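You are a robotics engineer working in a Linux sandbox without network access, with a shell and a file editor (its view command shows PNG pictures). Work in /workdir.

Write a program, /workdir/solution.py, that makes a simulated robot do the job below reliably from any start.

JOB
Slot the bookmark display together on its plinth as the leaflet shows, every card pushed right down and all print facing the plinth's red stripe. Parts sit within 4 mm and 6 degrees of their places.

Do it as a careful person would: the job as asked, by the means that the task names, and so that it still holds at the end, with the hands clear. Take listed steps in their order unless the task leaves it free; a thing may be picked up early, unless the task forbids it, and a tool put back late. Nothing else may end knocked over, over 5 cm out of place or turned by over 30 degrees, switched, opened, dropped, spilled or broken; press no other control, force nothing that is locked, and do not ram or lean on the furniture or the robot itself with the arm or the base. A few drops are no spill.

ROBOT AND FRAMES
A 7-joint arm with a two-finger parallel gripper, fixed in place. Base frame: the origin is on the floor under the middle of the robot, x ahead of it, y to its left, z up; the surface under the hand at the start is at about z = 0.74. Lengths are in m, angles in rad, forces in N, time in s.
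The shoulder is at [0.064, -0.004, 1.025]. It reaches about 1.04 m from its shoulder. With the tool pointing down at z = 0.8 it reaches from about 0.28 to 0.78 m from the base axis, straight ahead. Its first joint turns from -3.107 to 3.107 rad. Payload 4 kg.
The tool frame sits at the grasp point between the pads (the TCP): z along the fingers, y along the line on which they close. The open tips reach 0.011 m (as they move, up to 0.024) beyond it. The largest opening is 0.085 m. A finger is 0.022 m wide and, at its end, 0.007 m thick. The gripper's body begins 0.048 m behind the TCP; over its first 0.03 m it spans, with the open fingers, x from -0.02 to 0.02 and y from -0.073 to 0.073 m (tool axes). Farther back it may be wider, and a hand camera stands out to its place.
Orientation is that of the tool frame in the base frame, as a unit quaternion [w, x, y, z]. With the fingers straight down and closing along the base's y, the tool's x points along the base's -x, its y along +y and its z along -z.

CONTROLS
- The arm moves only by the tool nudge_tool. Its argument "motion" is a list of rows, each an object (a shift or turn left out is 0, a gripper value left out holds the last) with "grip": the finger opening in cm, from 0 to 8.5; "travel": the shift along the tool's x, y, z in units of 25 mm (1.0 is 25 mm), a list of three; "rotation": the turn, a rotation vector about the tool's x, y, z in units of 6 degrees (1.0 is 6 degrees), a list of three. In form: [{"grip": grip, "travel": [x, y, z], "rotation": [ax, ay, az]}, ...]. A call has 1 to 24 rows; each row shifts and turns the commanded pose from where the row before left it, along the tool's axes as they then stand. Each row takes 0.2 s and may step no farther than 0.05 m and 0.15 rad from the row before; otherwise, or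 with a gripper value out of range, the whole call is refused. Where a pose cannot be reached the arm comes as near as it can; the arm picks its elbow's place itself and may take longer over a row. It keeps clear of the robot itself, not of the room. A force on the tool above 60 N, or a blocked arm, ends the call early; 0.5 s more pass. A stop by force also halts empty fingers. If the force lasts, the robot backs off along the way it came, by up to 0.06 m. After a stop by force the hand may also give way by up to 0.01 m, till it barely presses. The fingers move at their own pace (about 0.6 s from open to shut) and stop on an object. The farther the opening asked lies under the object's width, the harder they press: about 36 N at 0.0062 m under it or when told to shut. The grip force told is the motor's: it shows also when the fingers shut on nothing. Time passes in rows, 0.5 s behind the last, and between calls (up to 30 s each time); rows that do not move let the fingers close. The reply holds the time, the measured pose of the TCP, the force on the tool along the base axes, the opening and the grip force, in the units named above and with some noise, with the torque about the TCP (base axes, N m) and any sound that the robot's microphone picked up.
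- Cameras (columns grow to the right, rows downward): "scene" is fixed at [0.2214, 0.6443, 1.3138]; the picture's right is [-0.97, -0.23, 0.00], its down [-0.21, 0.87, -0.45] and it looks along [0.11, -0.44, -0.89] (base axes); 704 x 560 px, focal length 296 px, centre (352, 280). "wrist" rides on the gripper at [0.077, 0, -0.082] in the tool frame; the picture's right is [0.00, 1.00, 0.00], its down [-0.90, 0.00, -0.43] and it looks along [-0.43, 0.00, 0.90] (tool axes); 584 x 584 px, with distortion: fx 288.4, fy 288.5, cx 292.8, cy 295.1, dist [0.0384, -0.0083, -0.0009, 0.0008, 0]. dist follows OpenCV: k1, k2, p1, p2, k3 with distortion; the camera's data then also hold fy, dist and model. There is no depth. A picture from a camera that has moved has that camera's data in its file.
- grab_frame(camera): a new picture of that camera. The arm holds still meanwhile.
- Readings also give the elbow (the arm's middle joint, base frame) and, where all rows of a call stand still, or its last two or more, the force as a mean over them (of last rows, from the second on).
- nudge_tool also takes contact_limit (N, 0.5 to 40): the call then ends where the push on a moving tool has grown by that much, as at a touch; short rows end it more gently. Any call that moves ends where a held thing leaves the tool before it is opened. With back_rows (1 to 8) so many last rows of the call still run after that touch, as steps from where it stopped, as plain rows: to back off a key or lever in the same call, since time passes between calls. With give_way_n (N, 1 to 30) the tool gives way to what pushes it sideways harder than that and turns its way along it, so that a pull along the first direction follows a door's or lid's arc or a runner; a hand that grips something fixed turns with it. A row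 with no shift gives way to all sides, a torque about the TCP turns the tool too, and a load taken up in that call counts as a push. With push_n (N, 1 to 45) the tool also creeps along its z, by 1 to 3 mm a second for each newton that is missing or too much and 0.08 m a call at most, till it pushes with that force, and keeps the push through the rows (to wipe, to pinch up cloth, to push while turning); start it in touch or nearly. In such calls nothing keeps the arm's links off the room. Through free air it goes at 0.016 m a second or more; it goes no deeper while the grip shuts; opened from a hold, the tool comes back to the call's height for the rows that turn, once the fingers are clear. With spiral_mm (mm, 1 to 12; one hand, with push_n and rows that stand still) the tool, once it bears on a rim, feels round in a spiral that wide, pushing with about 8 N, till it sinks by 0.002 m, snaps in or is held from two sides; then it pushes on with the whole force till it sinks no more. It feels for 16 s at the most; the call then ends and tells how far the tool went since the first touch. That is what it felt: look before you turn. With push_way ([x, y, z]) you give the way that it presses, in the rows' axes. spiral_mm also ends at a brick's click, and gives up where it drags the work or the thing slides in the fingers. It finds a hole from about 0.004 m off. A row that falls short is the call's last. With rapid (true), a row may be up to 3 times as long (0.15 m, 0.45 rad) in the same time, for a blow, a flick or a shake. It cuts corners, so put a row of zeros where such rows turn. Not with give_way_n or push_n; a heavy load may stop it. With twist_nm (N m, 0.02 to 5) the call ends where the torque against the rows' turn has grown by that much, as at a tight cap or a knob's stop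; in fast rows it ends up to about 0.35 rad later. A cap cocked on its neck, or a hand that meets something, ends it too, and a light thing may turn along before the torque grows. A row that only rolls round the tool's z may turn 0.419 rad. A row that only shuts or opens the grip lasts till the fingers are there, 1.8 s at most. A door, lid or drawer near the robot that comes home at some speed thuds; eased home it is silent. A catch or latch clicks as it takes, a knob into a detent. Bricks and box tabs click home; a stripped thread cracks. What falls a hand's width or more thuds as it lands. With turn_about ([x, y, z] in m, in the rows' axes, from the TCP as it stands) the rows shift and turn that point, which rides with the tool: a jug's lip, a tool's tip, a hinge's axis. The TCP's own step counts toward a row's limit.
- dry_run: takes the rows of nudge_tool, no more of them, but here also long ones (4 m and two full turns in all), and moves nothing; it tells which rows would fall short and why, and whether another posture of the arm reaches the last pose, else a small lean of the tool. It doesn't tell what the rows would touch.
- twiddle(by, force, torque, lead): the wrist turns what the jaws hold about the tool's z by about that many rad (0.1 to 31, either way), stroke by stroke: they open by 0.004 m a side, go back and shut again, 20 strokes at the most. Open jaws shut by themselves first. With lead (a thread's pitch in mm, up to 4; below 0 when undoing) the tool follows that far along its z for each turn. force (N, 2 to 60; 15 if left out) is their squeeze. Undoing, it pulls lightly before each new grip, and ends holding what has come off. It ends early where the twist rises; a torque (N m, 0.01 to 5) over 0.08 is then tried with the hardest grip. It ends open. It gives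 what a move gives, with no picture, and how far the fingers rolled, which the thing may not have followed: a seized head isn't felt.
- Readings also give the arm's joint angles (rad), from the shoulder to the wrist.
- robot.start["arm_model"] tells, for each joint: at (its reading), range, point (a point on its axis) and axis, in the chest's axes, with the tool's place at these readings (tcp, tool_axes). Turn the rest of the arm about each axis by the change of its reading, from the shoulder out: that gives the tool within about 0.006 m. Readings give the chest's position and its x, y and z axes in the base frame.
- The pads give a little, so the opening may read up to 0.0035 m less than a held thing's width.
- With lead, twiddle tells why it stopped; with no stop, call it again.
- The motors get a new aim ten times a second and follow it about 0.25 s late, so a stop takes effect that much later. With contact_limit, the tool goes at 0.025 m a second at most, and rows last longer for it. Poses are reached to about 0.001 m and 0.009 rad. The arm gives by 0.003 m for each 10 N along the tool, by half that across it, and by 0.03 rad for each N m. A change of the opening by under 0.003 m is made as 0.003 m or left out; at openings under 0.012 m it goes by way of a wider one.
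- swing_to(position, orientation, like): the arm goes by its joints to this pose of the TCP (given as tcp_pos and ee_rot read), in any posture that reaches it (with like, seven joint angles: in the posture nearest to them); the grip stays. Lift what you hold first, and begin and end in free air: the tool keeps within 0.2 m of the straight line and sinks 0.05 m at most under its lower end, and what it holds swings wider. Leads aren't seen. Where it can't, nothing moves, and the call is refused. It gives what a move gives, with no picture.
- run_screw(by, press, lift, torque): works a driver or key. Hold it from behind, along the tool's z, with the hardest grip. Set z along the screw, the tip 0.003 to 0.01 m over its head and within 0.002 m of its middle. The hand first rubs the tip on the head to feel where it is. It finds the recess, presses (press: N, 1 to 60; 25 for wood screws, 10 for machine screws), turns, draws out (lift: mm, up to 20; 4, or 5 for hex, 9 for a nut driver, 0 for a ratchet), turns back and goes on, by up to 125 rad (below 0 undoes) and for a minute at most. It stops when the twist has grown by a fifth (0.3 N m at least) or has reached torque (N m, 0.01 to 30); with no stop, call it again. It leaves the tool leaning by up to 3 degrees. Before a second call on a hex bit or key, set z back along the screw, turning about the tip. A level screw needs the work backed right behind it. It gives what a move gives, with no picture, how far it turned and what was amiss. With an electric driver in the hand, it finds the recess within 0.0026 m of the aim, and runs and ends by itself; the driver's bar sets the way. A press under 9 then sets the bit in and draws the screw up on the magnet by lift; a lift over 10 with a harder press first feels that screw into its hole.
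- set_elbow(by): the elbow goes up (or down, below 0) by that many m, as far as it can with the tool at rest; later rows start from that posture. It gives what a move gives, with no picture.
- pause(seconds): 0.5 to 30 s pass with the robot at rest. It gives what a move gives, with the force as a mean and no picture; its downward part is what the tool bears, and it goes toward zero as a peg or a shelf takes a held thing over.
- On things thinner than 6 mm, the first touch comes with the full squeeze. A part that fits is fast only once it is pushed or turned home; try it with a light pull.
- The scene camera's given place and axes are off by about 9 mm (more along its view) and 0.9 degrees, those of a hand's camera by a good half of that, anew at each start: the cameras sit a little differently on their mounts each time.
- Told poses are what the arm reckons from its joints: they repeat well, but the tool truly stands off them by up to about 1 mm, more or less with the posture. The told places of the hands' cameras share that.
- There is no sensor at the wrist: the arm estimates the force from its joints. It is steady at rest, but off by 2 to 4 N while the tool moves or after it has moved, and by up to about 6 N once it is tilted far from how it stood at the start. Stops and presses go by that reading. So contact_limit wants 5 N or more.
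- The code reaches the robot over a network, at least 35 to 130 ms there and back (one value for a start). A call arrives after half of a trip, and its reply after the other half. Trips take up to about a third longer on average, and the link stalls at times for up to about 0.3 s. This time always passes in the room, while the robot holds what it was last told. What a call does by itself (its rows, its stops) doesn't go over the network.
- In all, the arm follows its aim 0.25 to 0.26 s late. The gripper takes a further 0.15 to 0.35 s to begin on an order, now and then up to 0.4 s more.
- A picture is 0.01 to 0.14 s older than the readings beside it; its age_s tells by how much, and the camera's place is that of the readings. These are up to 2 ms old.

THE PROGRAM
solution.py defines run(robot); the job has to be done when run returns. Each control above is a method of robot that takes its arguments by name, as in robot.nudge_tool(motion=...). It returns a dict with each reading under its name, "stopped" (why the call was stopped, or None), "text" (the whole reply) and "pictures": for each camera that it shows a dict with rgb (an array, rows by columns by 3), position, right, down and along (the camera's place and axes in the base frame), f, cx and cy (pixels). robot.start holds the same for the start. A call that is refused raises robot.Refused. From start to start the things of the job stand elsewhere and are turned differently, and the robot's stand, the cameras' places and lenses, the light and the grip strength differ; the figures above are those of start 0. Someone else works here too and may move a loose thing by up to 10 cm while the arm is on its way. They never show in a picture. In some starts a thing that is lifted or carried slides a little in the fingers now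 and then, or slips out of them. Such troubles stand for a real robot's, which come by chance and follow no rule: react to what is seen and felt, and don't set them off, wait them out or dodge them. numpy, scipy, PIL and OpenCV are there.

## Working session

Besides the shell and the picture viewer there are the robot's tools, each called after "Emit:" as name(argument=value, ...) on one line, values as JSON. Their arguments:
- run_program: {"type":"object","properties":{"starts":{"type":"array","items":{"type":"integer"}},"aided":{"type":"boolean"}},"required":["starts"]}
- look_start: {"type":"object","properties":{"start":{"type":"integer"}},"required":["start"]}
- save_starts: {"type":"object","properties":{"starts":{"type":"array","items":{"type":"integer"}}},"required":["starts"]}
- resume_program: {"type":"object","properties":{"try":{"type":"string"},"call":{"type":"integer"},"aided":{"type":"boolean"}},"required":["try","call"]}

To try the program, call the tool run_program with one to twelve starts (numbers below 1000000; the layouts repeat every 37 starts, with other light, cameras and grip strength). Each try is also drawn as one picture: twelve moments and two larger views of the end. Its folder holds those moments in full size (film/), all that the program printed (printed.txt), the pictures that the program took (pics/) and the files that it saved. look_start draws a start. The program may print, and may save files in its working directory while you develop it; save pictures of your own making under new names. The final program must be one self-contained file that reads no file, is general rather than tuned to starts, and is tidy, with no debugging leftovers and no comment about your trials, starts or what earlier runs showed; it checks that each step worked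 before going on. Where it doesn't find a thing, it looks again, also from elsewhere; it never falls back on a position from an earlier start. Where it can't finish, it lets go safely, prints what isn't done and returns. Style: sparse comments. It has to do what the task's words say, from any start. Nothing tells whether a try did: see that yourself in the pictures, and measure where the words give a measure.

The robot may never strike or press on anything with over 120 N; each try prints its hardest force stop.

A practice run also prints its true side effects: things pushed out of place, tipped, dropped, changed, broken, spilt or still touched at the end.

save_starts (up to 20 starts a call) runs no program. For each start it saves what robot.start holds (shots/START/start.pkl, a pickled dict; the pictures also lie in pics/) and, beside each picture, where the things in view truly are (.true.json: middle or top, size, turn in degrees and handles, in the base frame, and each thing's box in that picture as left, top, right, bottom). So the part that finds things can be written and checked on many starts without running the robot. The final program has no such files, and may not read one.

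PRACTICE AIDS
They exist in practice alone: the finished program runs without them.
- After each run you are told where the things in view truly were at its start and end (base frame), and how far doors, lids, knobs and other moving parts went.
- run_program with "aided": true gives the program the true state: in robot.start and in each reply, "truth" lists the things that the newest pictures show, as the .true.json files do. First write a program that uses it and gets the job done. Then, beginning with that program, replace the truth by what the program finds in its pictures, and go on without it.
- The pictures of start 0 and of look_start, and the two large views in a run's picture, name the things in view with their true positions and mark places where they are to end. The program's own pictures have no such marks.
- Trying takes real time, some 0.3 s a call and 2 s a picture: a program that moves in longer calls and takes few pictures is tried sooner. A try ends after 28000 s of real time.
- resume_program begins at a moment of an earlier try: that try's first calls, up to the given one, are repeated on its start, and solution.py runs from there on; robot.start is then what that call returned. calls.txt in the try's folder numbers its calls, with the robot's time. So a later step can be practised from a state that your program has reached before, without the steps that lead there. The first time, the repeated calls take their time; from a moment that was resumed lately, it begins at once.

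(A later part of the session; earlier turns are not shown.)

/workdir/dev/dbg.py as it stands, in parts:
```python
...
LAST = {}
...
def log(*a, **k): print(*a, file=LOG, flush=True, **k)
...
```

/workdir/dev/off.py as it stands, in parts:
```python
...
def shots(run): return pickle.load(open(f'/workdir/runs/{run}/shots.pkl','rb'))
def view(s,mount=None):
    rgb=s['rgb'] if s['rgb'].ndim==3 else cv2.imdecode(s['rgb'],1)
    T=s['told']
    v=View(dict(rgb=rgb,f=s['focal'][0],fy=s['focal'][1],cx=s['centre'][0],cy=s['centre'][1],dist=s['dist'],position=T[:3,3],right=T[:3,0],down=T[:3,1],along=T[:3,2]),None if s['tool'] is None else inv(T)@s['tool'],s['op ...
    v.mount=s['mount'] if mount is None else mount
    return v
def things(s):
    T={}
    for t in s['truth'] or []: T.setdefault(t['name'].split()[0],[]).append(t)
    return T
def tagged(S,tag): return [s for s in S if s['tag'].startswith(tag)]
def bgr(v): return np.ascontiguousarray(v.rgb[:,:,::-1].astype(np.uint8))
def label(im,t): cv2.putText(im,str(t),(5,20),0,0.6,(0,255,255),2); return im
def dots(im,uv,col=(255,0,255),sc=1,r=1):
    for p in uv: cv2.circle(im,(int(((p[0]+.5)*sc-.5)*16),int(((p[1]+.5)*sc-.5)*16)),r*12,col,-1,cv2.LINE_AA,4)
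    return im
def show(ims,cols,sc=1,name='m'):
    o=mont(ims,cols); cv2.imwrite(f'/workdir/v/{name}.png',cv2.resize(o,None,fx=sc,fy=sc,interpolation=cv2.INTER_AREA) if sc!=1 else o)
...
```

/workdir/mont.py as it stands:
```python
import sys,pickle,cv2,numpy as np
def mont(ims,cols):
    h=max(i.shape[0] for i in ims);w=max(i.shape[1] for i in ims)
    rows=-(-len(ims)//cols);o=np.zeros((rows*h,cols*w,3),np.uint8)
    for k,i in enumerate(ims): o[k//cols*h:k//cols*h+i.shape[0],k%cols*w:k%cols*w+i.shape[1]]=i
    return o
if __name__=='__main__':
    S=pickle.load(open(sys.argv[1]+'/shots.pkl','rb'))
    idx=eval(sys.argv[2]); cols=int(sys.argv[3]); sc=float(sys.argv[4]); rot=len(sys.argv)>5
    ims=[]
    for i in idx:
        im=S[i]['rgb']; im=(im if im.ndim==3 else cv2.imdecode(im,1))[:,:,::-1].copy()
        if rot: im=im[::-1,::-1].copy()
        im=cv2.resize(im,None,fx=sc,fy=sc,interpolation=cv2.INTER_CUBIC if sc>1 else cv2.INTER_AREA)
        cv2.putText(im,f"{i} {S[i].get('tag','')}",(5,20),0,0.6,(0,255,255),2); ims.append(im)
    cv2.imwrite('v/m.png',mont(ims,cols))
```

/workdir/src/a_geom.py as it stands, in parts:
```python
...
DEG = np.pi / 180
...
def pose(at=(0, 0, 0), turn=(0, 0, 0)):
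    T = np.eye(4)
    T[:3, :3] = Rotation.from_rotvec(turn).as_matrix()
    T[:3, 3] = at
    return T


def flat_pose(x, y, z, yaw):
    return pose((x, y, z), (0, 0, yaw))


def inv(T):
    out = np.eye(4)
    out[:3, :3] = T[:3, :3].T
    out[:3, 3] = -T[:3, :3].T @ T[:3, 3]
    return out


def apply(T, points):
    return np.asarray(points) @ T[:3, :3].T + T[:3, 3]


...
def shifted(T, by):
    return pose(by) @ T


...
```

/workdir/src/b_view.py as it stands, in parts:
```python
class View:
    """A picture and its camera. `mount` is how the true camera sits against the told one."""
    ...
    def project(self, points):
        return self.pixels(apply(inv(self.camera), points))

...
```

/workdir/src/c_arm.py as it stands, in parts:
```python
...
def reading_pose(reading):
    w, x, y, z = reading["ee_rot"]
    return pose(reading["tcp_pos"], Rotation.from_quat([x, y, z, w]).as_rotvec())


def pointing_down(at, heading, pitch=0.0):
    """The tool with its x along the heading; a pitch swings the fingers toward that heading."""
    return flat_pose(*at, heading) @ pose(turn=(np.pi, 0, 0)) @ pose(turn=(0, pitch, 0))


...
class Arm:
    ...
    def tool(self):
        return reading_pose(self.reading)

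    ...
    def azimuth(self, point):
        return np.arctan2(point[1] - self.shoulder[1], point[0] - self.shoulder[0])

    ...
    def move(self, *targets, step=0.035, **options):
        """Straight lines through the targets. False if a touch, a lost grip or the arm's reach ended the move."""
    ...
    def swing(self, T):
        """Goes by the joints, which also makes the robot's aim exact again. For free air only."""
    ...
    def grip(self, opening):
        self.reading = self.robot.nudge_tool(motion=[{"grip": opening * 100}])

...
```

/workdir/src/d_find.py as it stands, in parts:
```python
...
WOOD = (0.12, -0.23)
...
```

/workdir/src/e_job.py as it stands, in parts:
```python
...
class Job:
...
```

View /workdir/v/m.png

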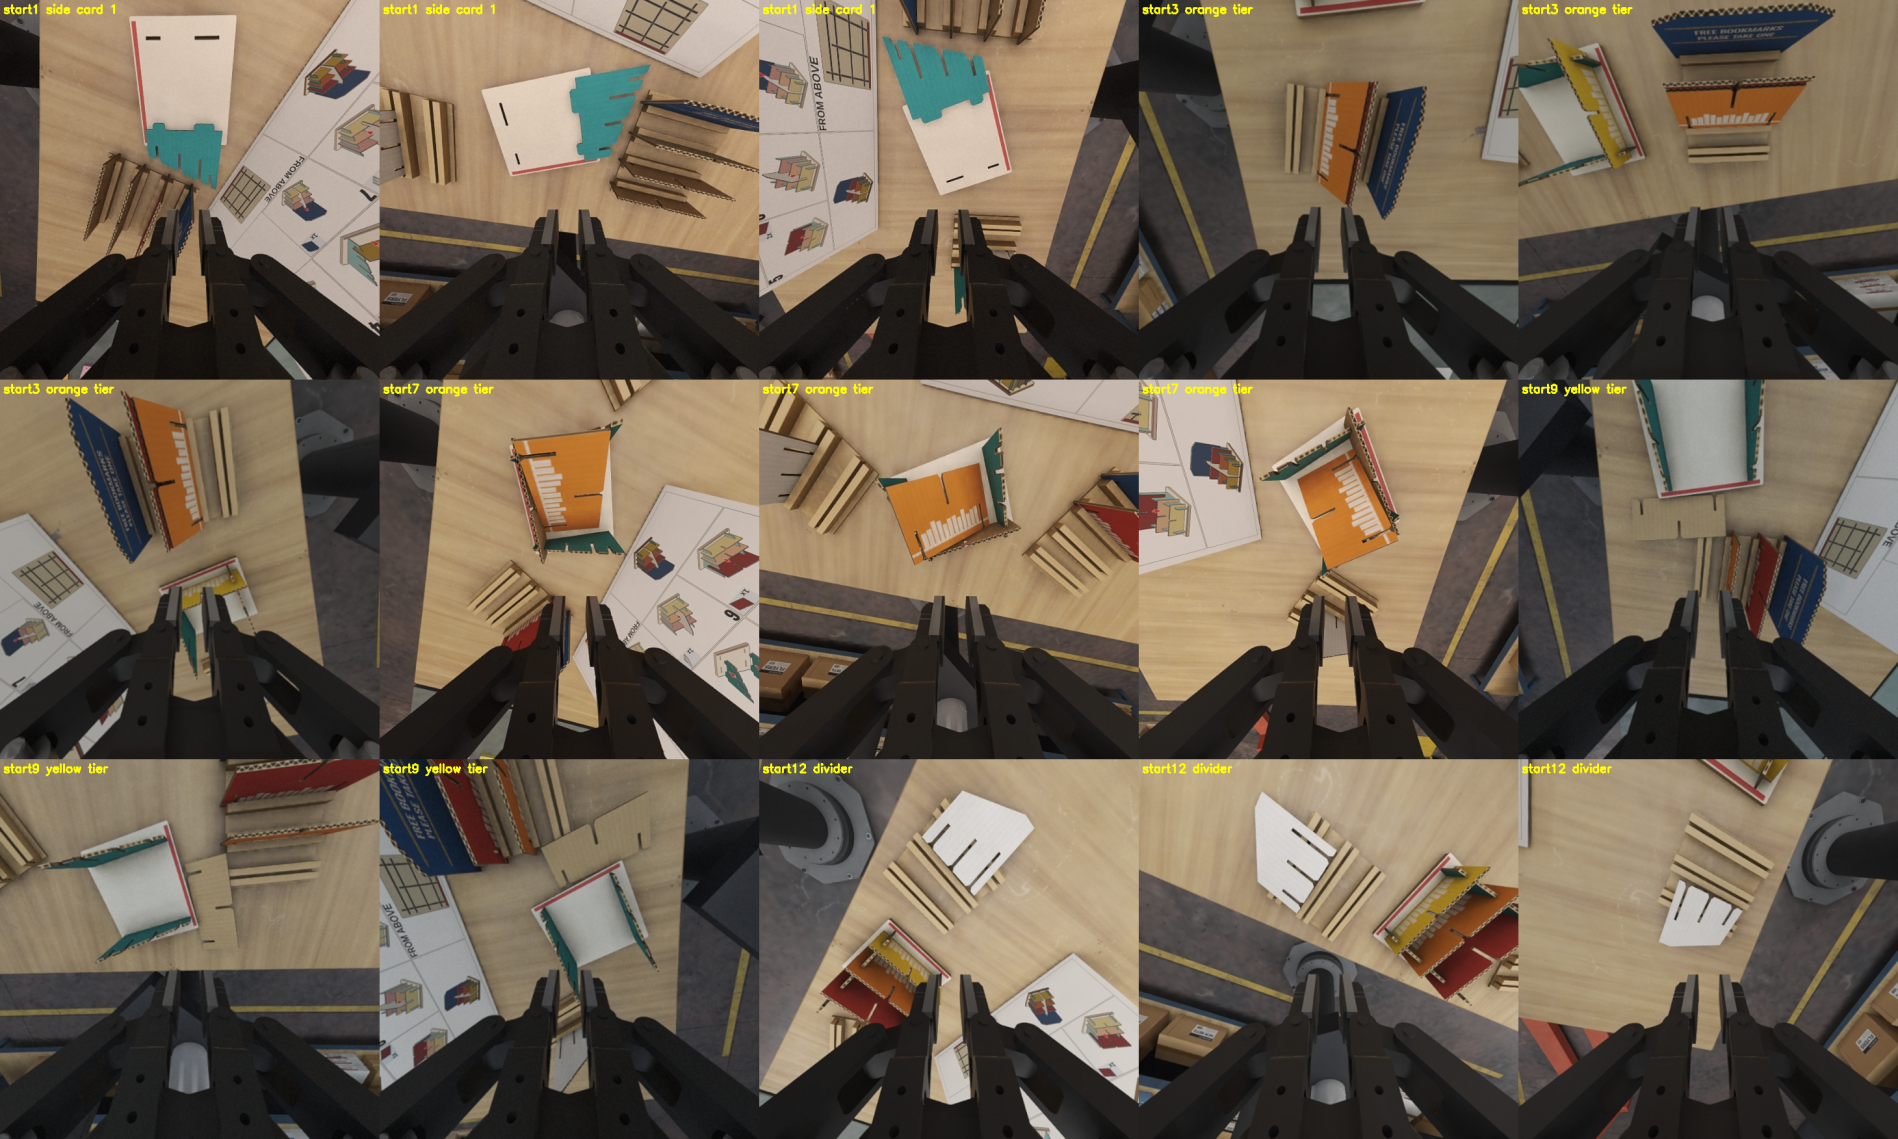

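View /workdir/v/m2.png

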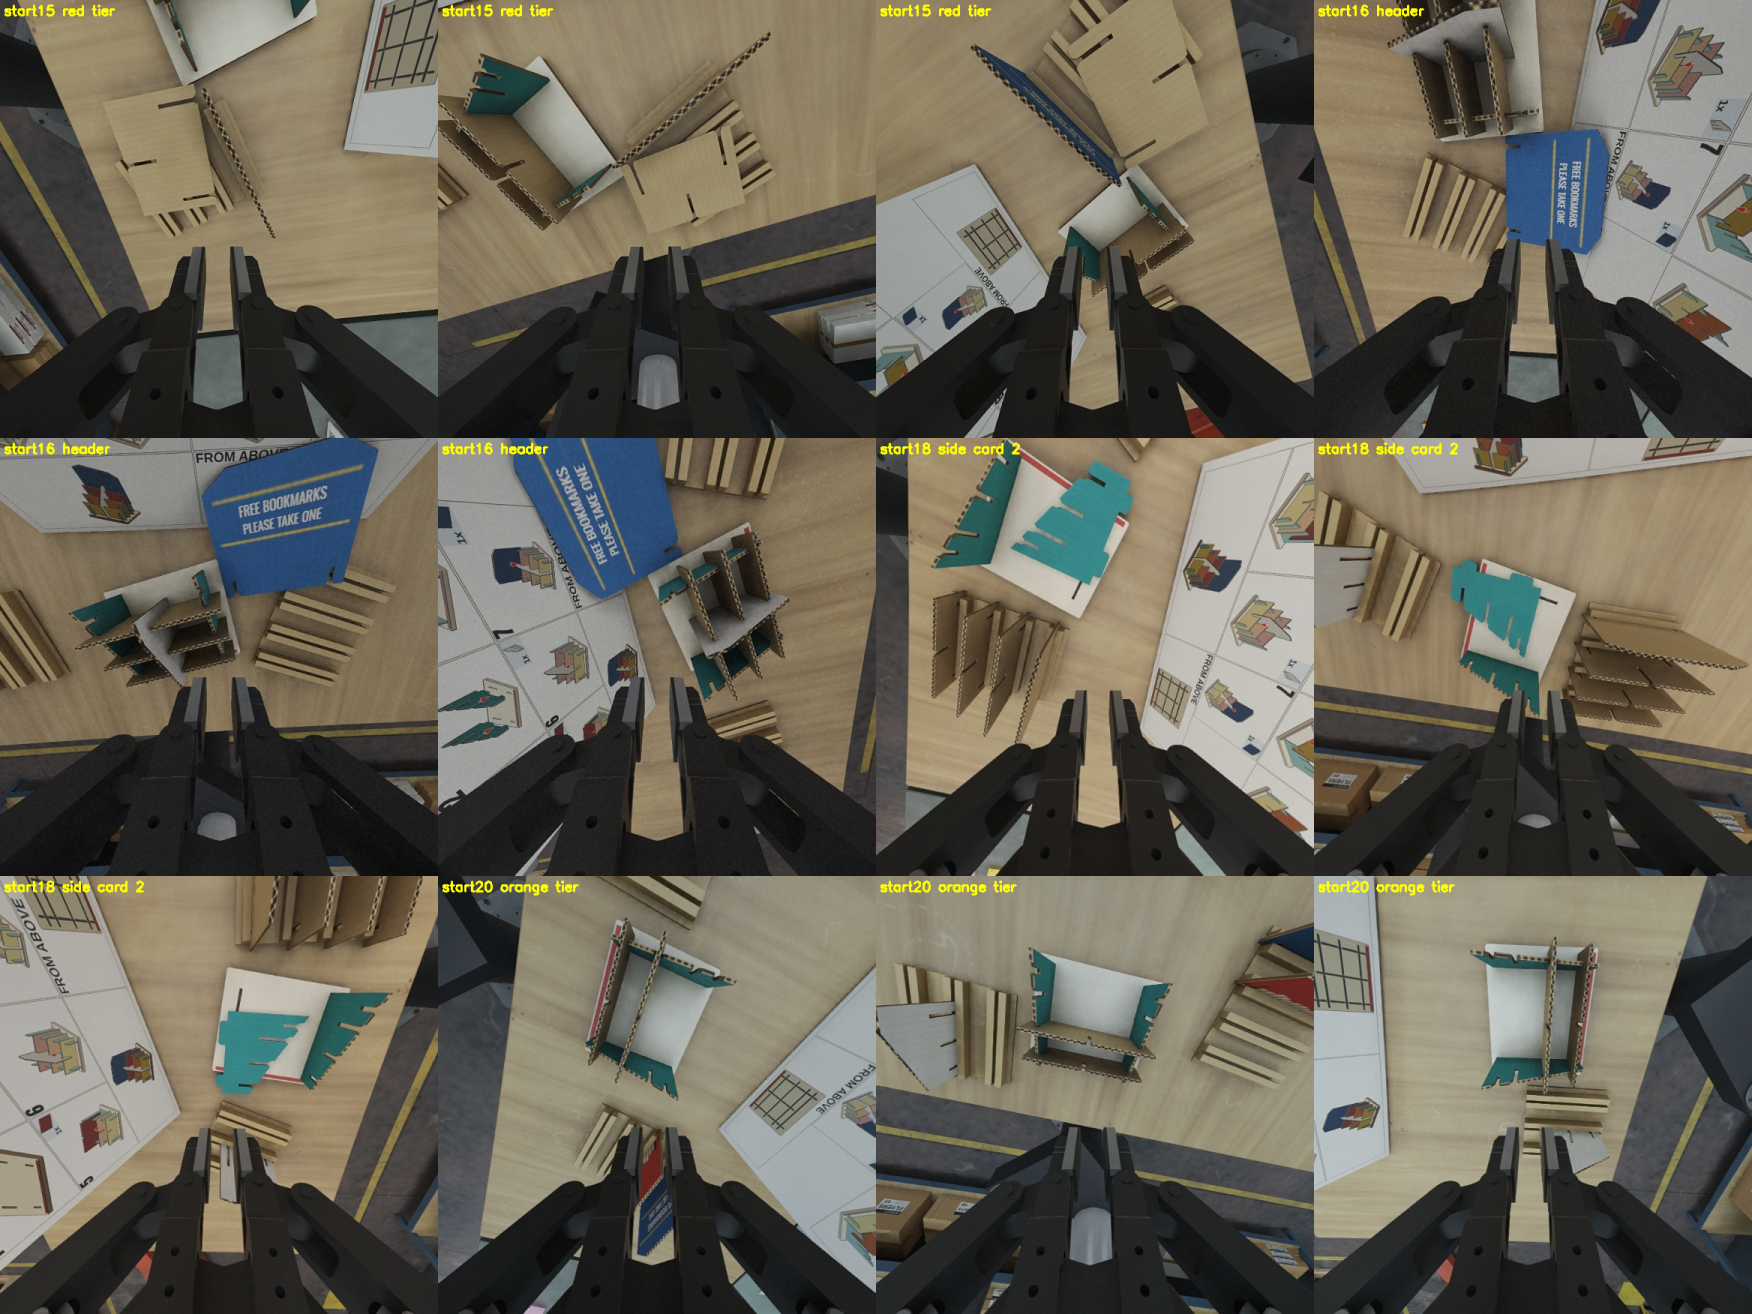

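```bash
cd /workdir && cat > /tmp/a.py <<'E'
exec(open('/workdir/dev/off.py').read())
ims=[]
for r,i in [('031_start9',-3),('031_start15',-3),('026_start25',-3),('023_start0',-3)]:
    S=shots(r); v=view(S[i])
    k=S[-1]['card'].split()[0]
    print(r,[ (t['centre'],t['size'],t['yaw'],t.get('tilt')) for t in things(S[i]).get(k,[])])
    logs=np.log(cv2.GaussianBlur(v.rgb,(0,0),1.5)+8)
    ch=logs[...,::2]-logs[...,1:2]
    wood = (np.abs(ch - WOOD) < (0.12, 0.1)).all(2) & (logs[..., 1] > np.log(70))
    t=np.median(ch[wood],0)
    ims.append(bgr(v))
    for c in (0,1): ims.append(cv2.applyColorMap(np.uint8(np.clip((ch[...,c]-t[c])/0.12*128+128,0,255)),cv2.COLORMAP_JET))
show(ims,6,0.55)
E
python3 /tmp/a.py
```

```text
031_start9 [([0.375, 0.242, 0.756], [0.156, 0.004, 0.069], 57.0, 66)]
031_start15 [([0.504, 0.172, 0.768], [0.156, 0.004, 0.115], -44.0, 90)]
026_start25 [([0.556, 0.117, 0.768], [0.156, 0.004, 0.115], -76.0, 90)]
023_start0 [([0.557, 0.203, 0.756], [0.156, 0.004, 0.069], -26.0, 114)]
```

View /workdir/v/m.png

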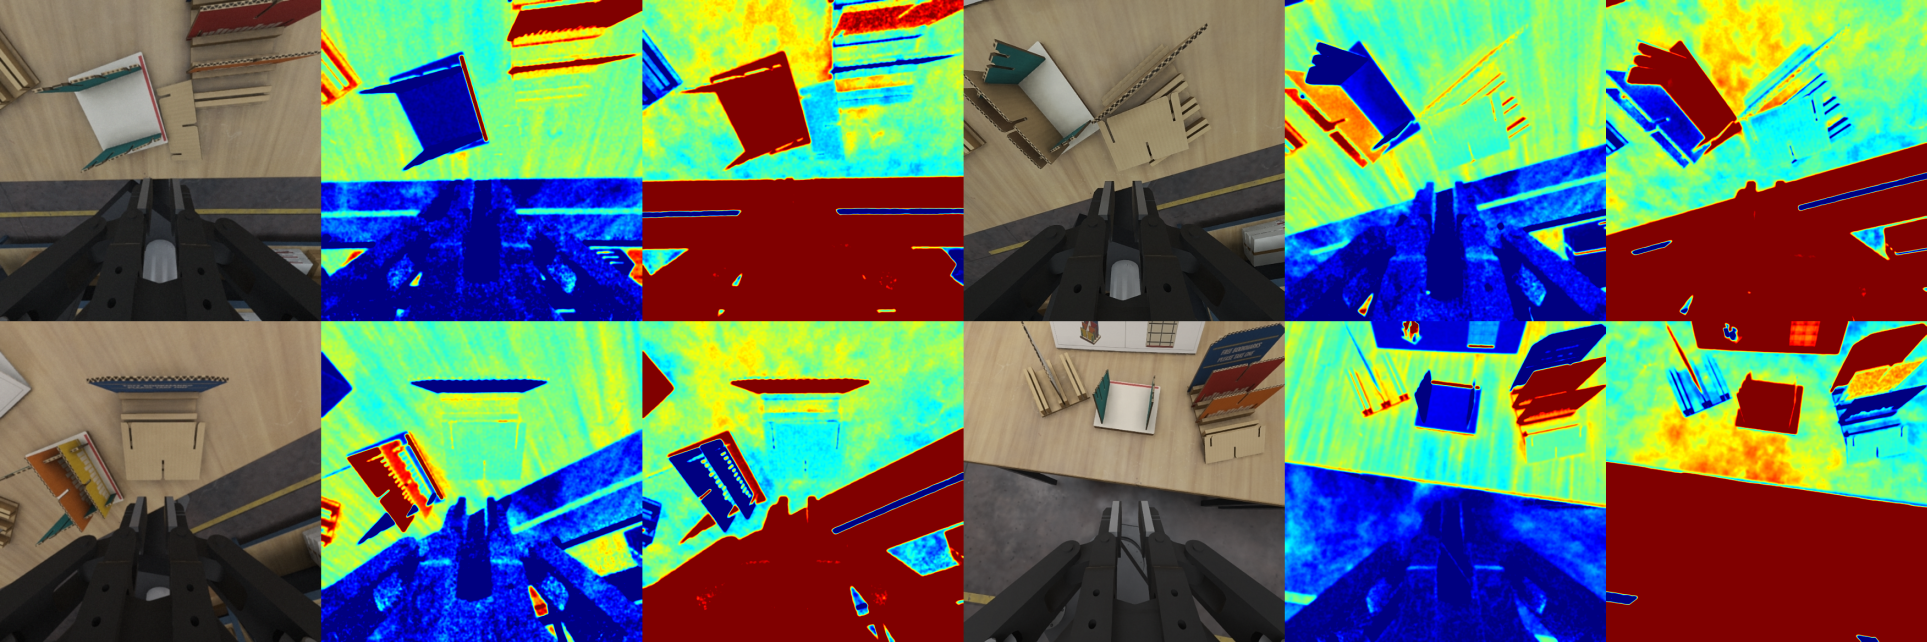

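```bash
cd /workdir && cat > /tmp/a.py <<'E'
exec(open('/workdir/dev/off.py').read())
import json
print(cv2.__version__, hasattr(cv2,'createLineSegmentDetector'))
st=pickle.load(open('shots/0/start.pkl','rb'))
print(st['arm_model']); print(st.keys())
for s in range(37):
    fs=glob.glob(f'shots/{s}/pics/*scene*.true.json')
    if not fs: continue
    T=json.load(open(fs[0])); T=T if isinstance(T,list) else T['things']
    d={t['name']:t for t in T}
    if s==0: print([(t['name'],t['centre'],t['size'],t['yaw']) for t in T])
    p=[t for t in T if t['name'].startswith('display')][0]; l=[t for t in T if 'leaflet' in t['name']]
    if not l: print(s,'no leaflet'); continue
    l=l[0]
    P=flat_pose(*p['centre'],p['yaw']*DEG)
    az=np.arctan2(p['centre'][1],p['centre'][0])
    print(s,p['centre'][:2],p['yaw'],'az %.0f'%(az/DEG),l['centre'],l['size'],l['yaw'],'rel',apply(inv(flat_pose(*p['centre'],l['yaw']*DEG)),l['centre'])*1000)
E
python3 /tmp/a.py
```

```text
4.12.0 True
{'at': [0.80652, 0.49934, 0.00698, 1.39626, -0.00279, 1.24459, 2.34241], 'range': [[-3.05433, 3.05433], [-2.19911, 2.19911], [-3.05433, 3.05433], [0.03491, 2.53073], [-3.05433, 3.05433], [-2.04204, 2.04204], [-3.05433, 3.05433]], 'point': [[0.06, 0.0, -0.1284], [0.0639, -0.0037, 0.0], [0.1382, 0.0646, 0.1847], [0.2034, 0.1418, 0.3693], [0.3365, 0.2878, 0.3028], [0.4064, 0.3599, 0.269], [0.4065, 0.3601, 0.1015]], 'axis': [[0.0, 0.0, 1.0], [-0.7218, 0.6921, 0.0], [-0.3314, -0.3457, -0.8779], [-0.7176, 0.6965, -0.0034], [-0.6608, -0.6793, 0.3192], [-0.717, 0.6971, -0.0007], [-0.0015, -0.0005, 1.0]], 'slides': [False, False, False, False, False, False, False], 'tcp': [0.4067, 0.3601, -0.0405], 'tool_axes': [[-1.0, -0.0002, -0.0015], [-0.0002, 1.0, 0.0005], [0.0015, 0.0005, -1.0]]}
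dict_keys(['stopped', 'text', 'time', 'tcp_pos', 'ee_rot', 'wrist_force', 'ft_torque', 'opening', 'grasp_force', 'joint angles', 'elbow', 'chest position', 'chest axes', 'pictures', 'arm_model'])
[('display plinth', [0.407, 0.468, 0.746], [0.17, 0.144, 0.012], 134.0), ('yellow tier card', [0.576, 0.238, 0.781], [0.156, 0.004, 0.069], -26.0), ('orange tier card', [0.597, 0.282, 0.793], [0.156, 0.004, 0.093], -26.0), ('red tier card', [0.618, 0.325, 0.804], [0.156, 0.004, 0.115], -26.0), ('header card', [0.639, 0.368, 0.818], [0.156, 0.004, 0.145], -26.0), ('side card', [0.334, 0.633, 0.809], [0.004, 0.128, 0.127], -13.0), ('side card', [0.226, 0.658, 0.809], [0.004, 0.128, 0.127], -13.0), ('divider card', [0.278, 0.635, 0.813], [0.004, 0.106, 0.135], -13.0), ('grooved card holder', [0.608, 0.303, 0.753], [0.14, 0.184, 0.026], -26.0), ('grooved card holder', [0.28, 0.645, 0.753], [0.14, 0.15, 0.026], 77.0), ('bookmark display leaflet', [0.572, 0.691, 0.873], [0.42, 0.193, 0.265], -41.0)]
0 [0.407, 0.468] 134.0 az 49 [0.572, 0.691, 0.873] [0.42, 0.193, 0.265] -41.0 rel [-21.77 276.55 127.  ]
1 [0.34, 0.463] -25.0 az 54 [0.532, 0.61, 0.873] [0.42, 0.193, 0.265] -54.0 rel [ -6.07 241.74 127.  ]
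2 no leaflet
3 no leaflet
4 no leaflet
5 [0.461, 0.4] -154.0 az 41 [0.678, 0.592, 0.873] [0.42, 0.193, 0.265] -55.0 rel [-32.81 287.88 127.  ]
6 no leaflet
7 no leaflet
8 no leaflet
9 [0.312, 0.345] 61.0 az 48 [0.562, 0.561, 0.873] [0.42, 0.193, 0.265] -49.0 rel [  1.   330.39 127.  ]
10 no leaflet
11 no leaflet
12 no leaflet
13 [0.373, 0.494] -47.0 az 53 [0.663, 0.644, 0.873] [0.42, 0.193, 0.265] -48.0 rel [ 82.58 315.88 127.  ]
14 no leaflet
15 [0.459, 0.368] -122.0 az 39 [0.65, 0.551, 0.873] [0.42, 0.193, 0.265] -52.0 rel [-26.61 263.18 127.  ]
16 [0.427, 0.398] -34.0 az 43 [0.623, 0.513, 0.873] [0.42, 0.193, 0.265] -47.0 rel [ 49.57 221.78 127.  ]
17 [0.429, 0.392] -137.0 az 42 [0.587, 0.603, 0.873] [0.42, 0.193, 0.265] -53.0 rel [-73.43 253.17 127.  ]
18 no leaflet
19 no leaflet
20 [0.298, 0.393] -43.0 az 53 [0.496, 0.662, 0.873] [0.42, 0.193, 0.265] -56.0 rel [-112.29  314.57  127.  ]
21 no leaflet
22 no leaflet
23 no leaflet
24 no leaflet
25 no leaflet
26 no leaflet
27 no leaflet
28 no leaflet
29 [0.455, 0.438] 162.0 az 44 [0.649, 0.573, 0.873] [0.42, 0.193, 0.265] -46.0 rel [ 37.65 233.33 127.  ]
30 no leaflet
31 no leaflet
32 [0.372, 0.47] -99.0 az 52 [0.585, 0.623, 0.873] [0.42, 0.193, 0.265] -38.0 rel [ 73.65 251.7  127.  ]
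33 no leaflet
34 no leaflet
35 [0.419, 0.408] 165.0 az 44 [0.687, 0.537, 0.873] [0.42, 0.193, 0.265] -39.0 rel [127.09 268.91 127.  ]
36 no leaflet
```

```bash
cd /workdir && cat > /tmp/a.py <<'E'
exec(open('/workdir/dev/off.py').read())
ims=[]
for r in ['031_start16','024_start4','031_start9']:
    S=shots(r)
    for s in [tagged(S,'overview')[0]]+tagged(S,'overview')[-2:]+tagged(S,'crossview')[-2:-1]:
        v=view(s); im=bgr(v)
        for t in things(s).get('bookmark',[]):
            T=flat_pose(*t['centre'],t['yaw']*DEG); h=np.array(t['size'])/2
            pts=np.array([(x,y,z) for x in np.linspace(-1,1,21) for y,z in ((-1,-1),(1,1),(1,-1))]+[(x,y,y) for x in (-1,1) for y in np.linspace(-1,1,21)])*h
            dots(im,v.project(apply(T,pts)),r=2)
        ims.append(label(im,r))
show(ims,4,0.8)
E
python3 /tmp/a.py
```

```text
(no output)
```

View /workdir/v/m.png

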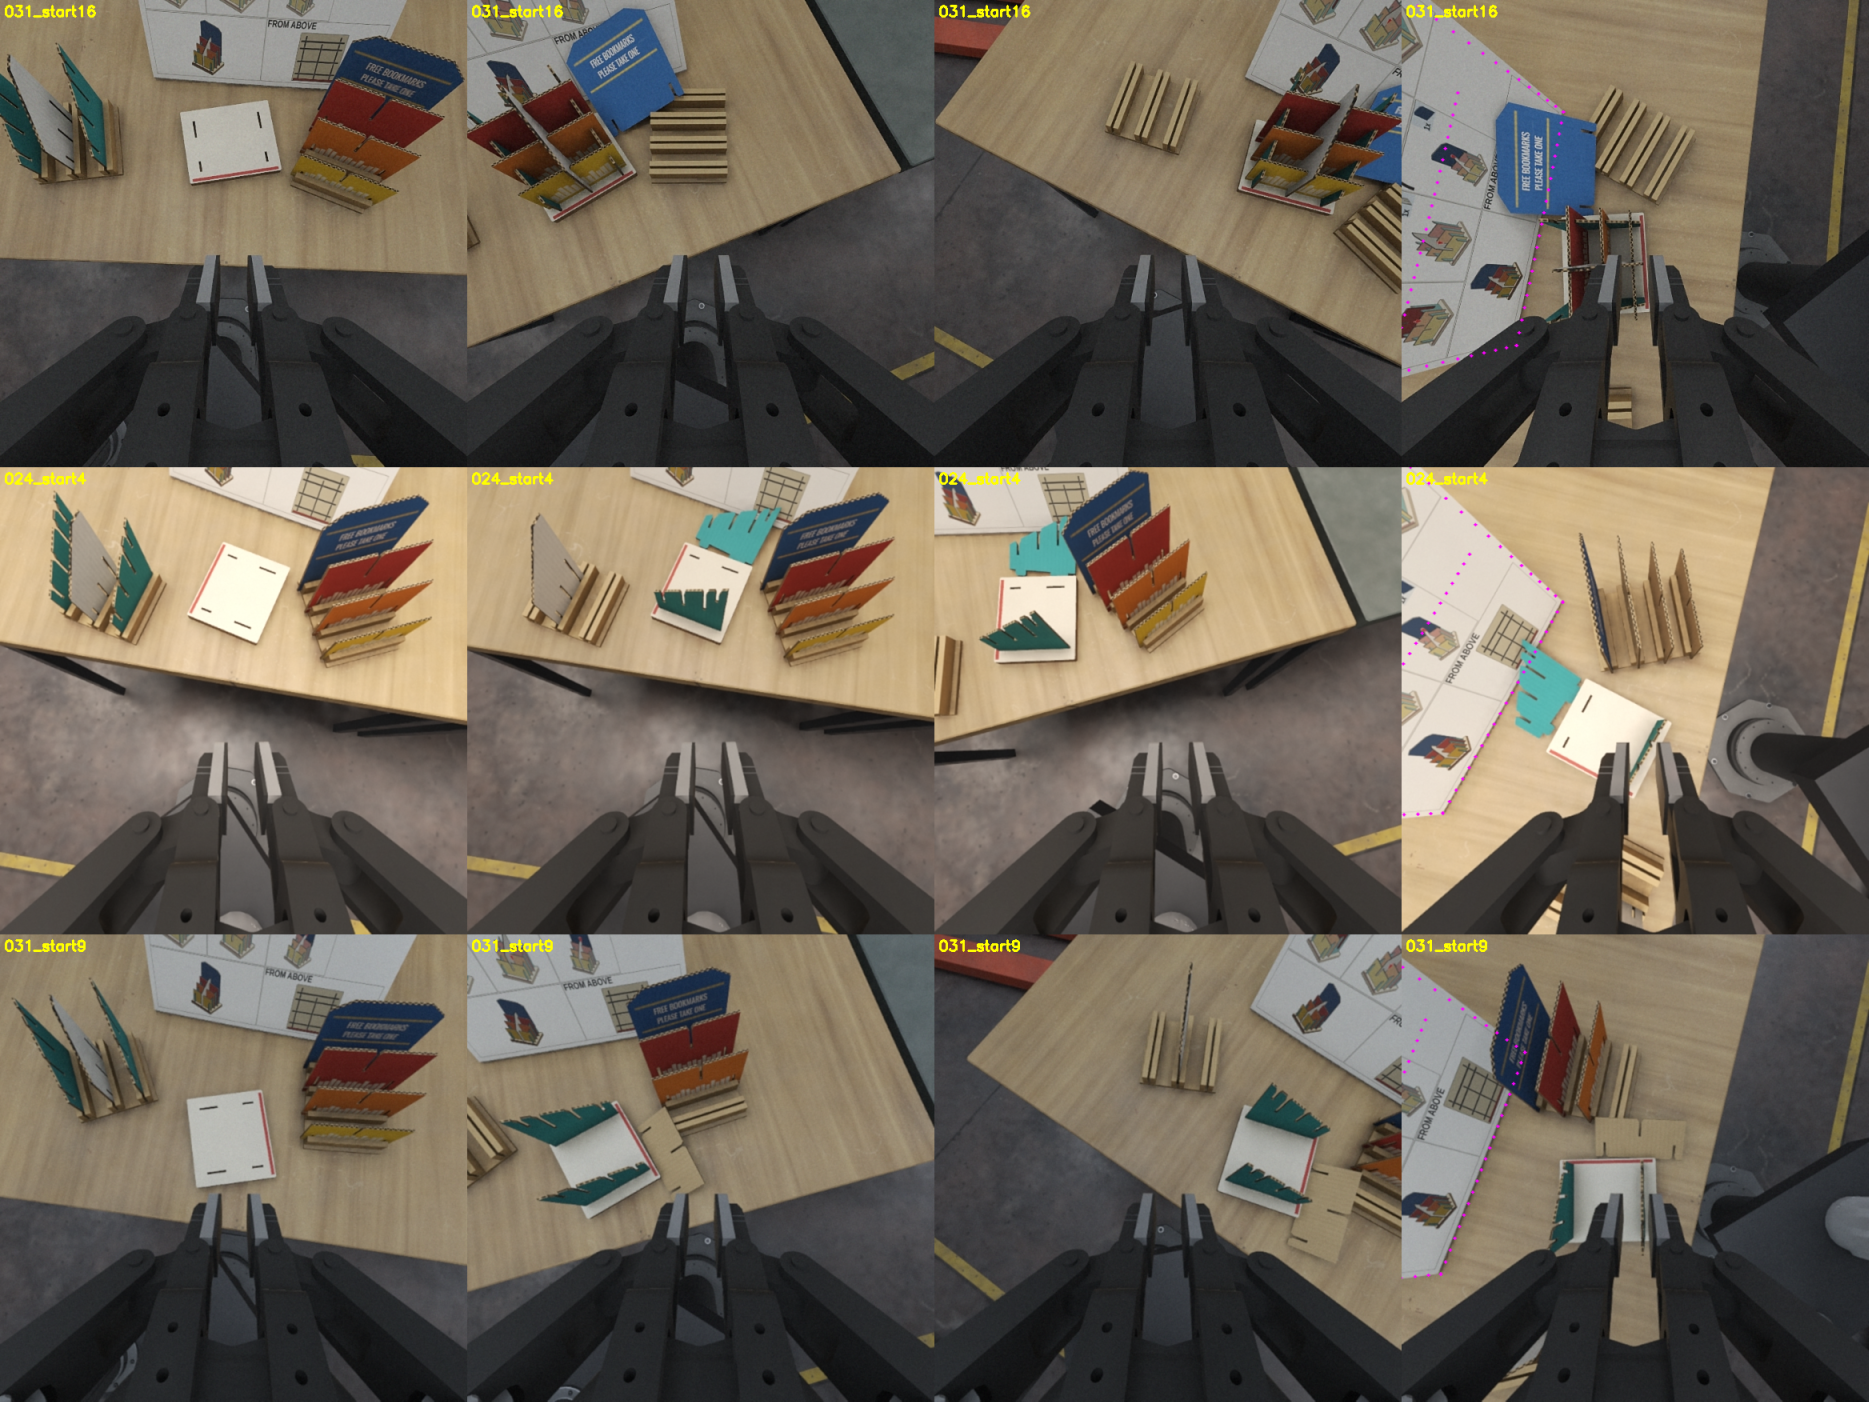

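```bash
cd /workdir && cat > /tmp/a.py <<'E'
exec(open('/workdir/dev/off.py').read())
ims=[]
def finger(opening):
    g=opening/2
    zk=np.sqrt(0.0571**2-(g-0.0054)**2); piv=0.0614+zk-0.1384; tip=piv+0.0445
    a=np.interp(opening,(0,0.085),(0.8,0))
    el=(0.0306+0.0315*np.cos(a)+0.00376*np.sin(a),0.0549+0.0315*np.sin(a)-0.00376*np.cos(a)-0.1384)
    return [(g,tip),(g+0.007,tip),(g+0.007,tip-0.0375),(g,tip-0.0375),(g+0.0073,piv),(g+0.0257,piv-0.0065),el]
S=shots('024_start4')
st=pickle.load(open('shots/4/start.pkl','rb'))
v0=View(st['pictures']['wrist']); v0.tool=reading_pose(st); v0.opening=st['opening']; v0.mount=S[-1]['mount'] if S[-1]['tool'] is not None else S[-2]['mount']
vs=[view(tagged(S,'close_look')[-1]),v0]
for v in vs:
    im=cv2.resize((np.clip(v.rgb[:,:,::-1]/255,0,1)**0.6*255).astype(np.uint8),None,fx=3,fy=3,interpolation=cv2.INTER_CUBIC)
    print(v.opening)
    for x,col in ((0.011,(255,0,255)),(0.0135,(0,255,0)),(0.0195,(0,255,255))):
        P=np.array([(x,s*y,z) for y,z in finger(v.opening) for s in (1,-1)])
        dots(im,v.project(apply(v.tool,P)),col,3,4)
    ims.append(im[950:])
show(ims,1,1)
E
python3 /tmp/a.py
```

```text
0.014
0.0852
```

View /workdir/v/m.png

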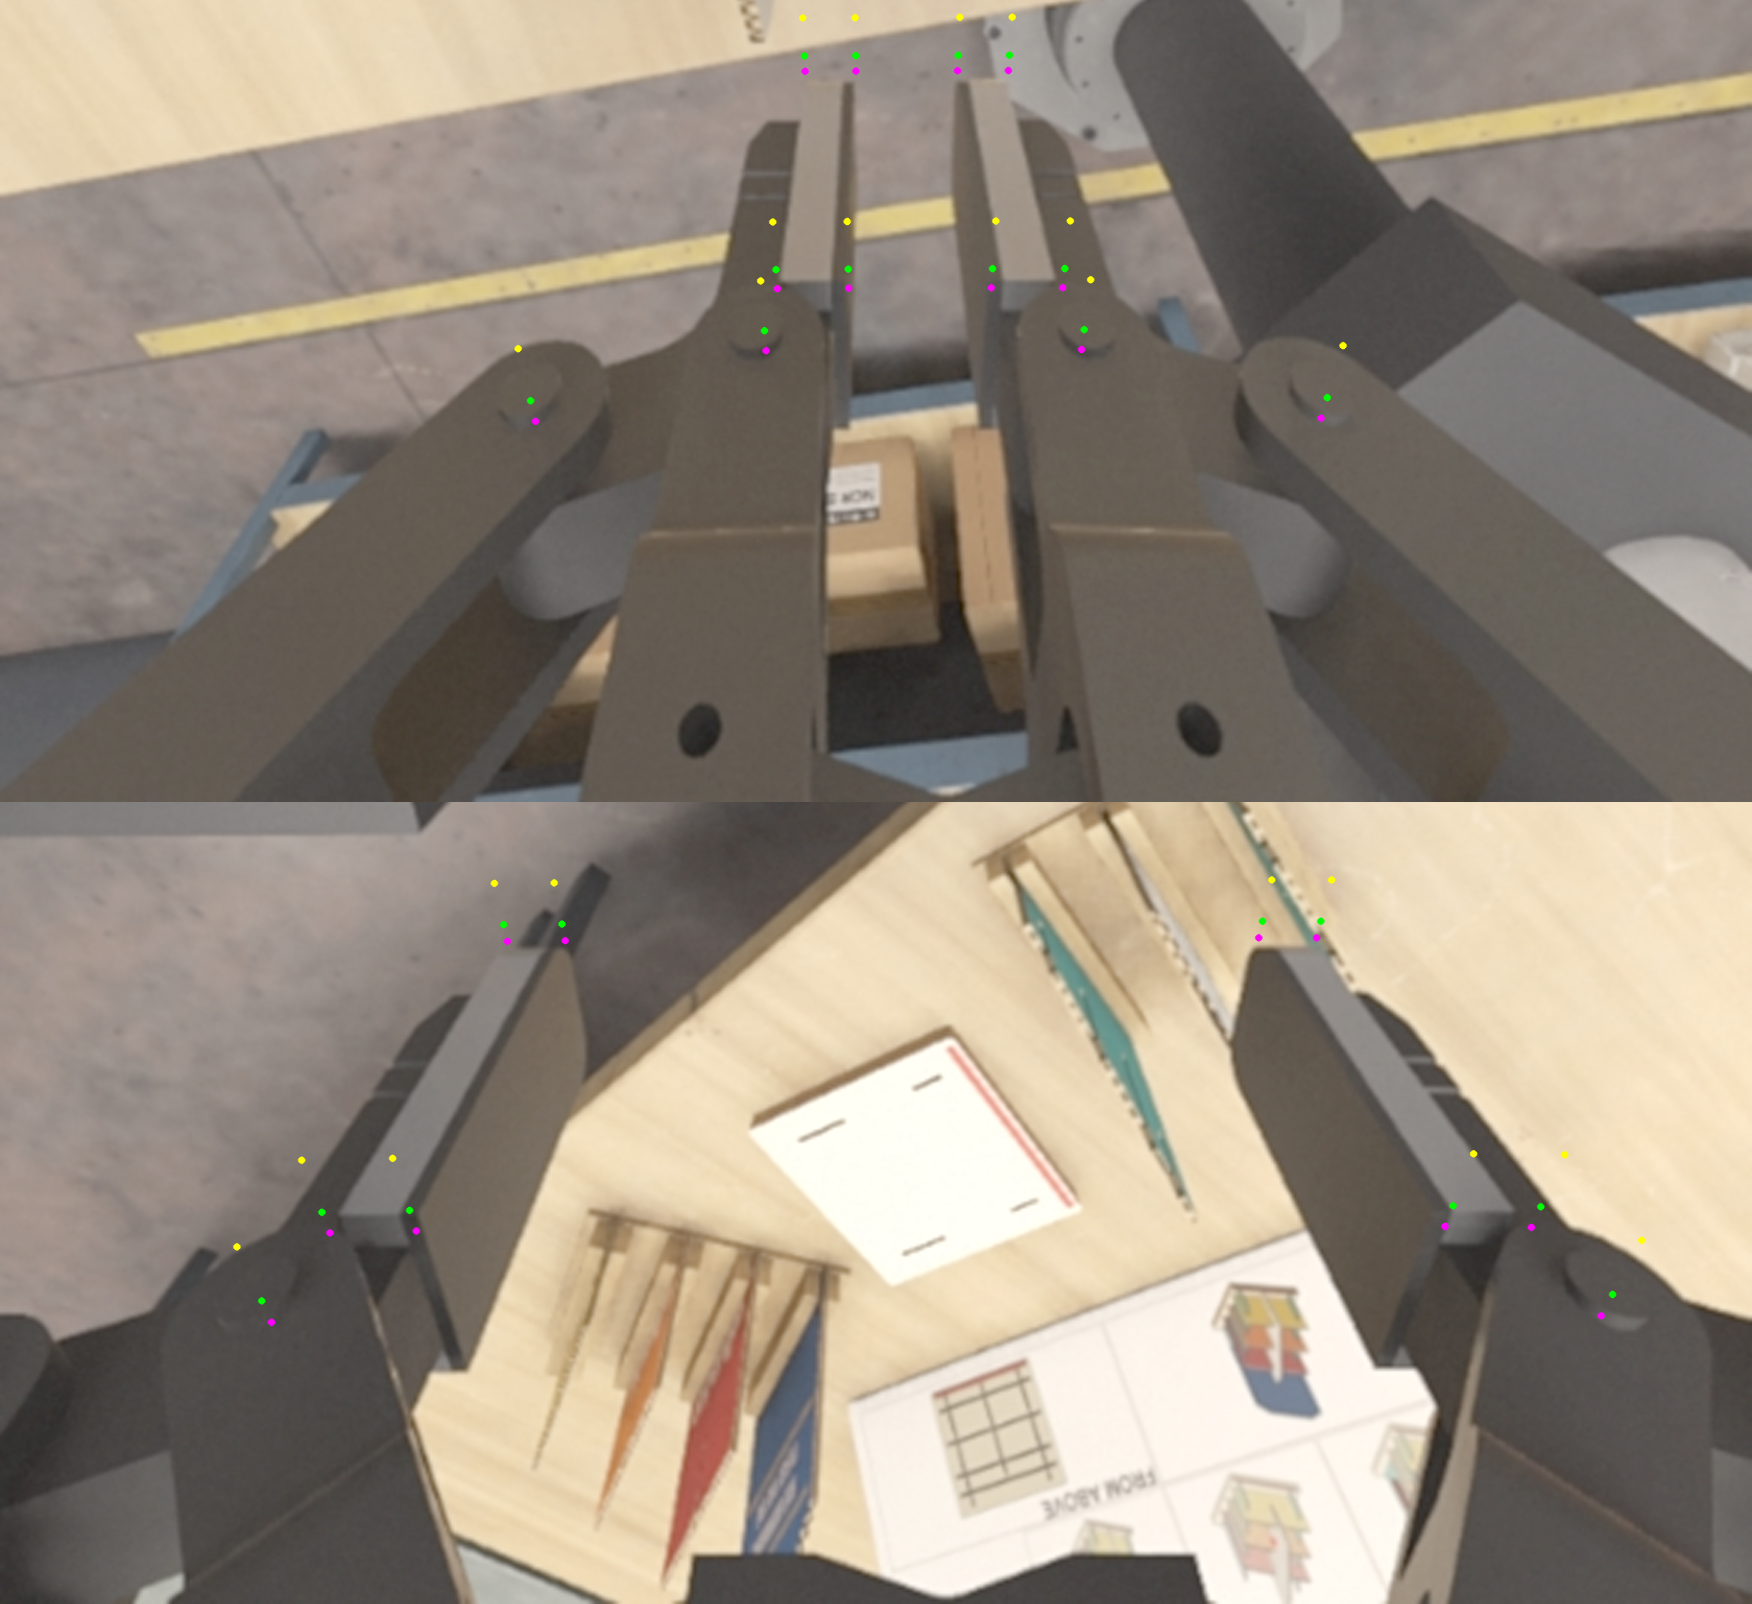

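```bash
cd /workdir && cat > /tmp/e.py <<'E'

def _run(robot):
    job = Job(robot); arm = job.arm
    LAST['card']='x'
    print([(t['name'][:8], t['centre']) for t in robot.start['truth']])
    at = np.array([0.12, 0.72, 0.0])
    for o in (0.014, 0.03):
      arm.grip(o)
      for s in (90, 60, 45, 36, 30, 25):
        az = arm.azimuth(at) + 25*DEG
        T = pointing_down((at[0], at[1], 0.80), az + 90*DEG) @ pose(turn=((90 - s)*DEG, 0, 0))
        if T[:2,2] @ at[:2] < 0: T = pointing_down((at[0], at[1], 0.80), az + 90*DEG) @ pose(turn=(-(90 - s)*DEG, 0, 0))
        ok = arm.swing(shifted(T, (0, 0, 0.1))); ok2 = arm.move(T)
        f0 = arm.force
        arm.move(shifted(T, (0, 0, -0.07)), contact_limit=6, step=0.004)
        f1 = arm.force; z1 = arm.tool[2,3]
        print(o, s, ok, ok2, 'z', round((z1 - 0.74)*1000, 1), 'pitch', round(np.degrees(np.arcsin(-arm.tool[2,2])),1), 'F', f0, f1, 'q', np.round(arm.reading['joint angles'], 2).tolist(), arm.reading['opening'])
        arm.move(shifted(T, (0, 0, 0.1)))
    job.plinth=None
E
./mk /tmp/e.py; cat > /tmp/a.py <<'E'
exec(open('/workdir/dev/off.py').read())
S=shots('031_start16'); s=tagged(S,'overview')[-1]; v=view(s); im=bgr(v)
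dots(im,v.project(np.array([[0.12,0.72,0.74],[0.12,0.62,0.74]])),r=5); show([im],1)
E
python3 /tmp/a.py
```

```text
(no output)
```

View /workdir/v/m.png

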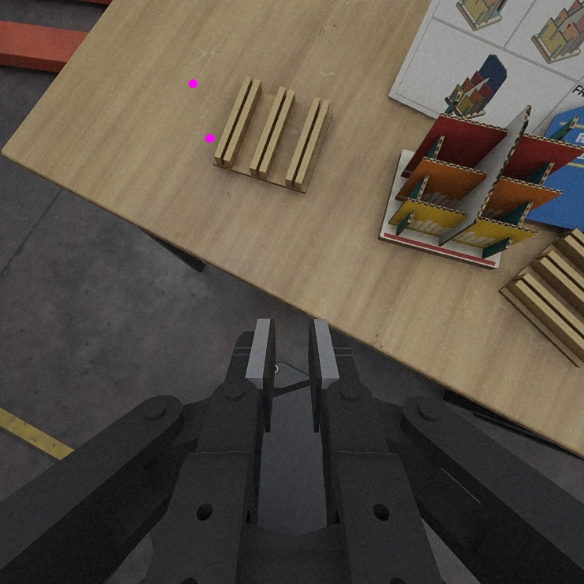

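```bash
cd /workdir && cat > /tmp/a.py <<'E'
exec(open('/workdir/dev/off.py').read())
S=shots('031_start16'); s=tagged(S,'overview')[-2]; v=view(s); im=bgr(v)
dots(im,v.project(np.array([[0.76,0.05,0.74],[0.66,0.05,0.74]])),r=5); show([im],1)
E
python3 /tmp/a.py; sed -i 's/\[0.12, 0.72, 0.0\]/[0.76, 0.05, 0.0]/; s/arm.azimuth(at) + 25\*DEG/arm.azimuth(at) + 5*DEG/' /tmp/e.py; ./mk /tmp/e.py
```

```text
(no output)
```

View /workdir/v/m.png

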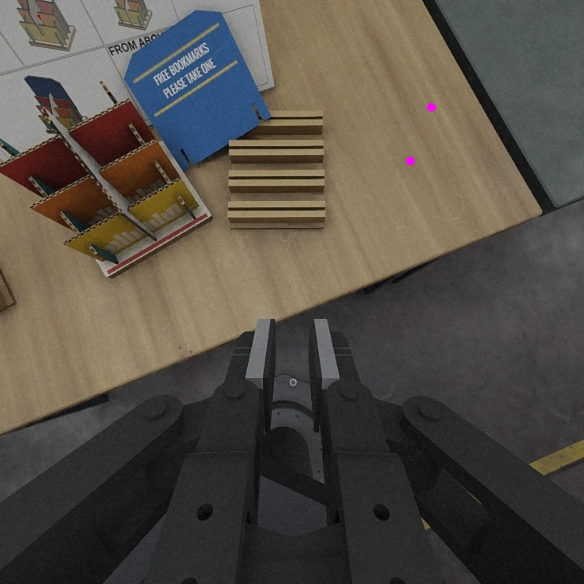

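```bash
cd /workdir && sed -i 's/\[0.76, 0.05, 0.0\]/[0.72, 0.05, 0.0]/; s/^    for o in/    arm.go(pointing_down((0.65,0.05,1.02),0.1),1.02)\n    for o in/' /tmp/e.py; ./mk /tmp/e.py
```

```text
(no output)
```

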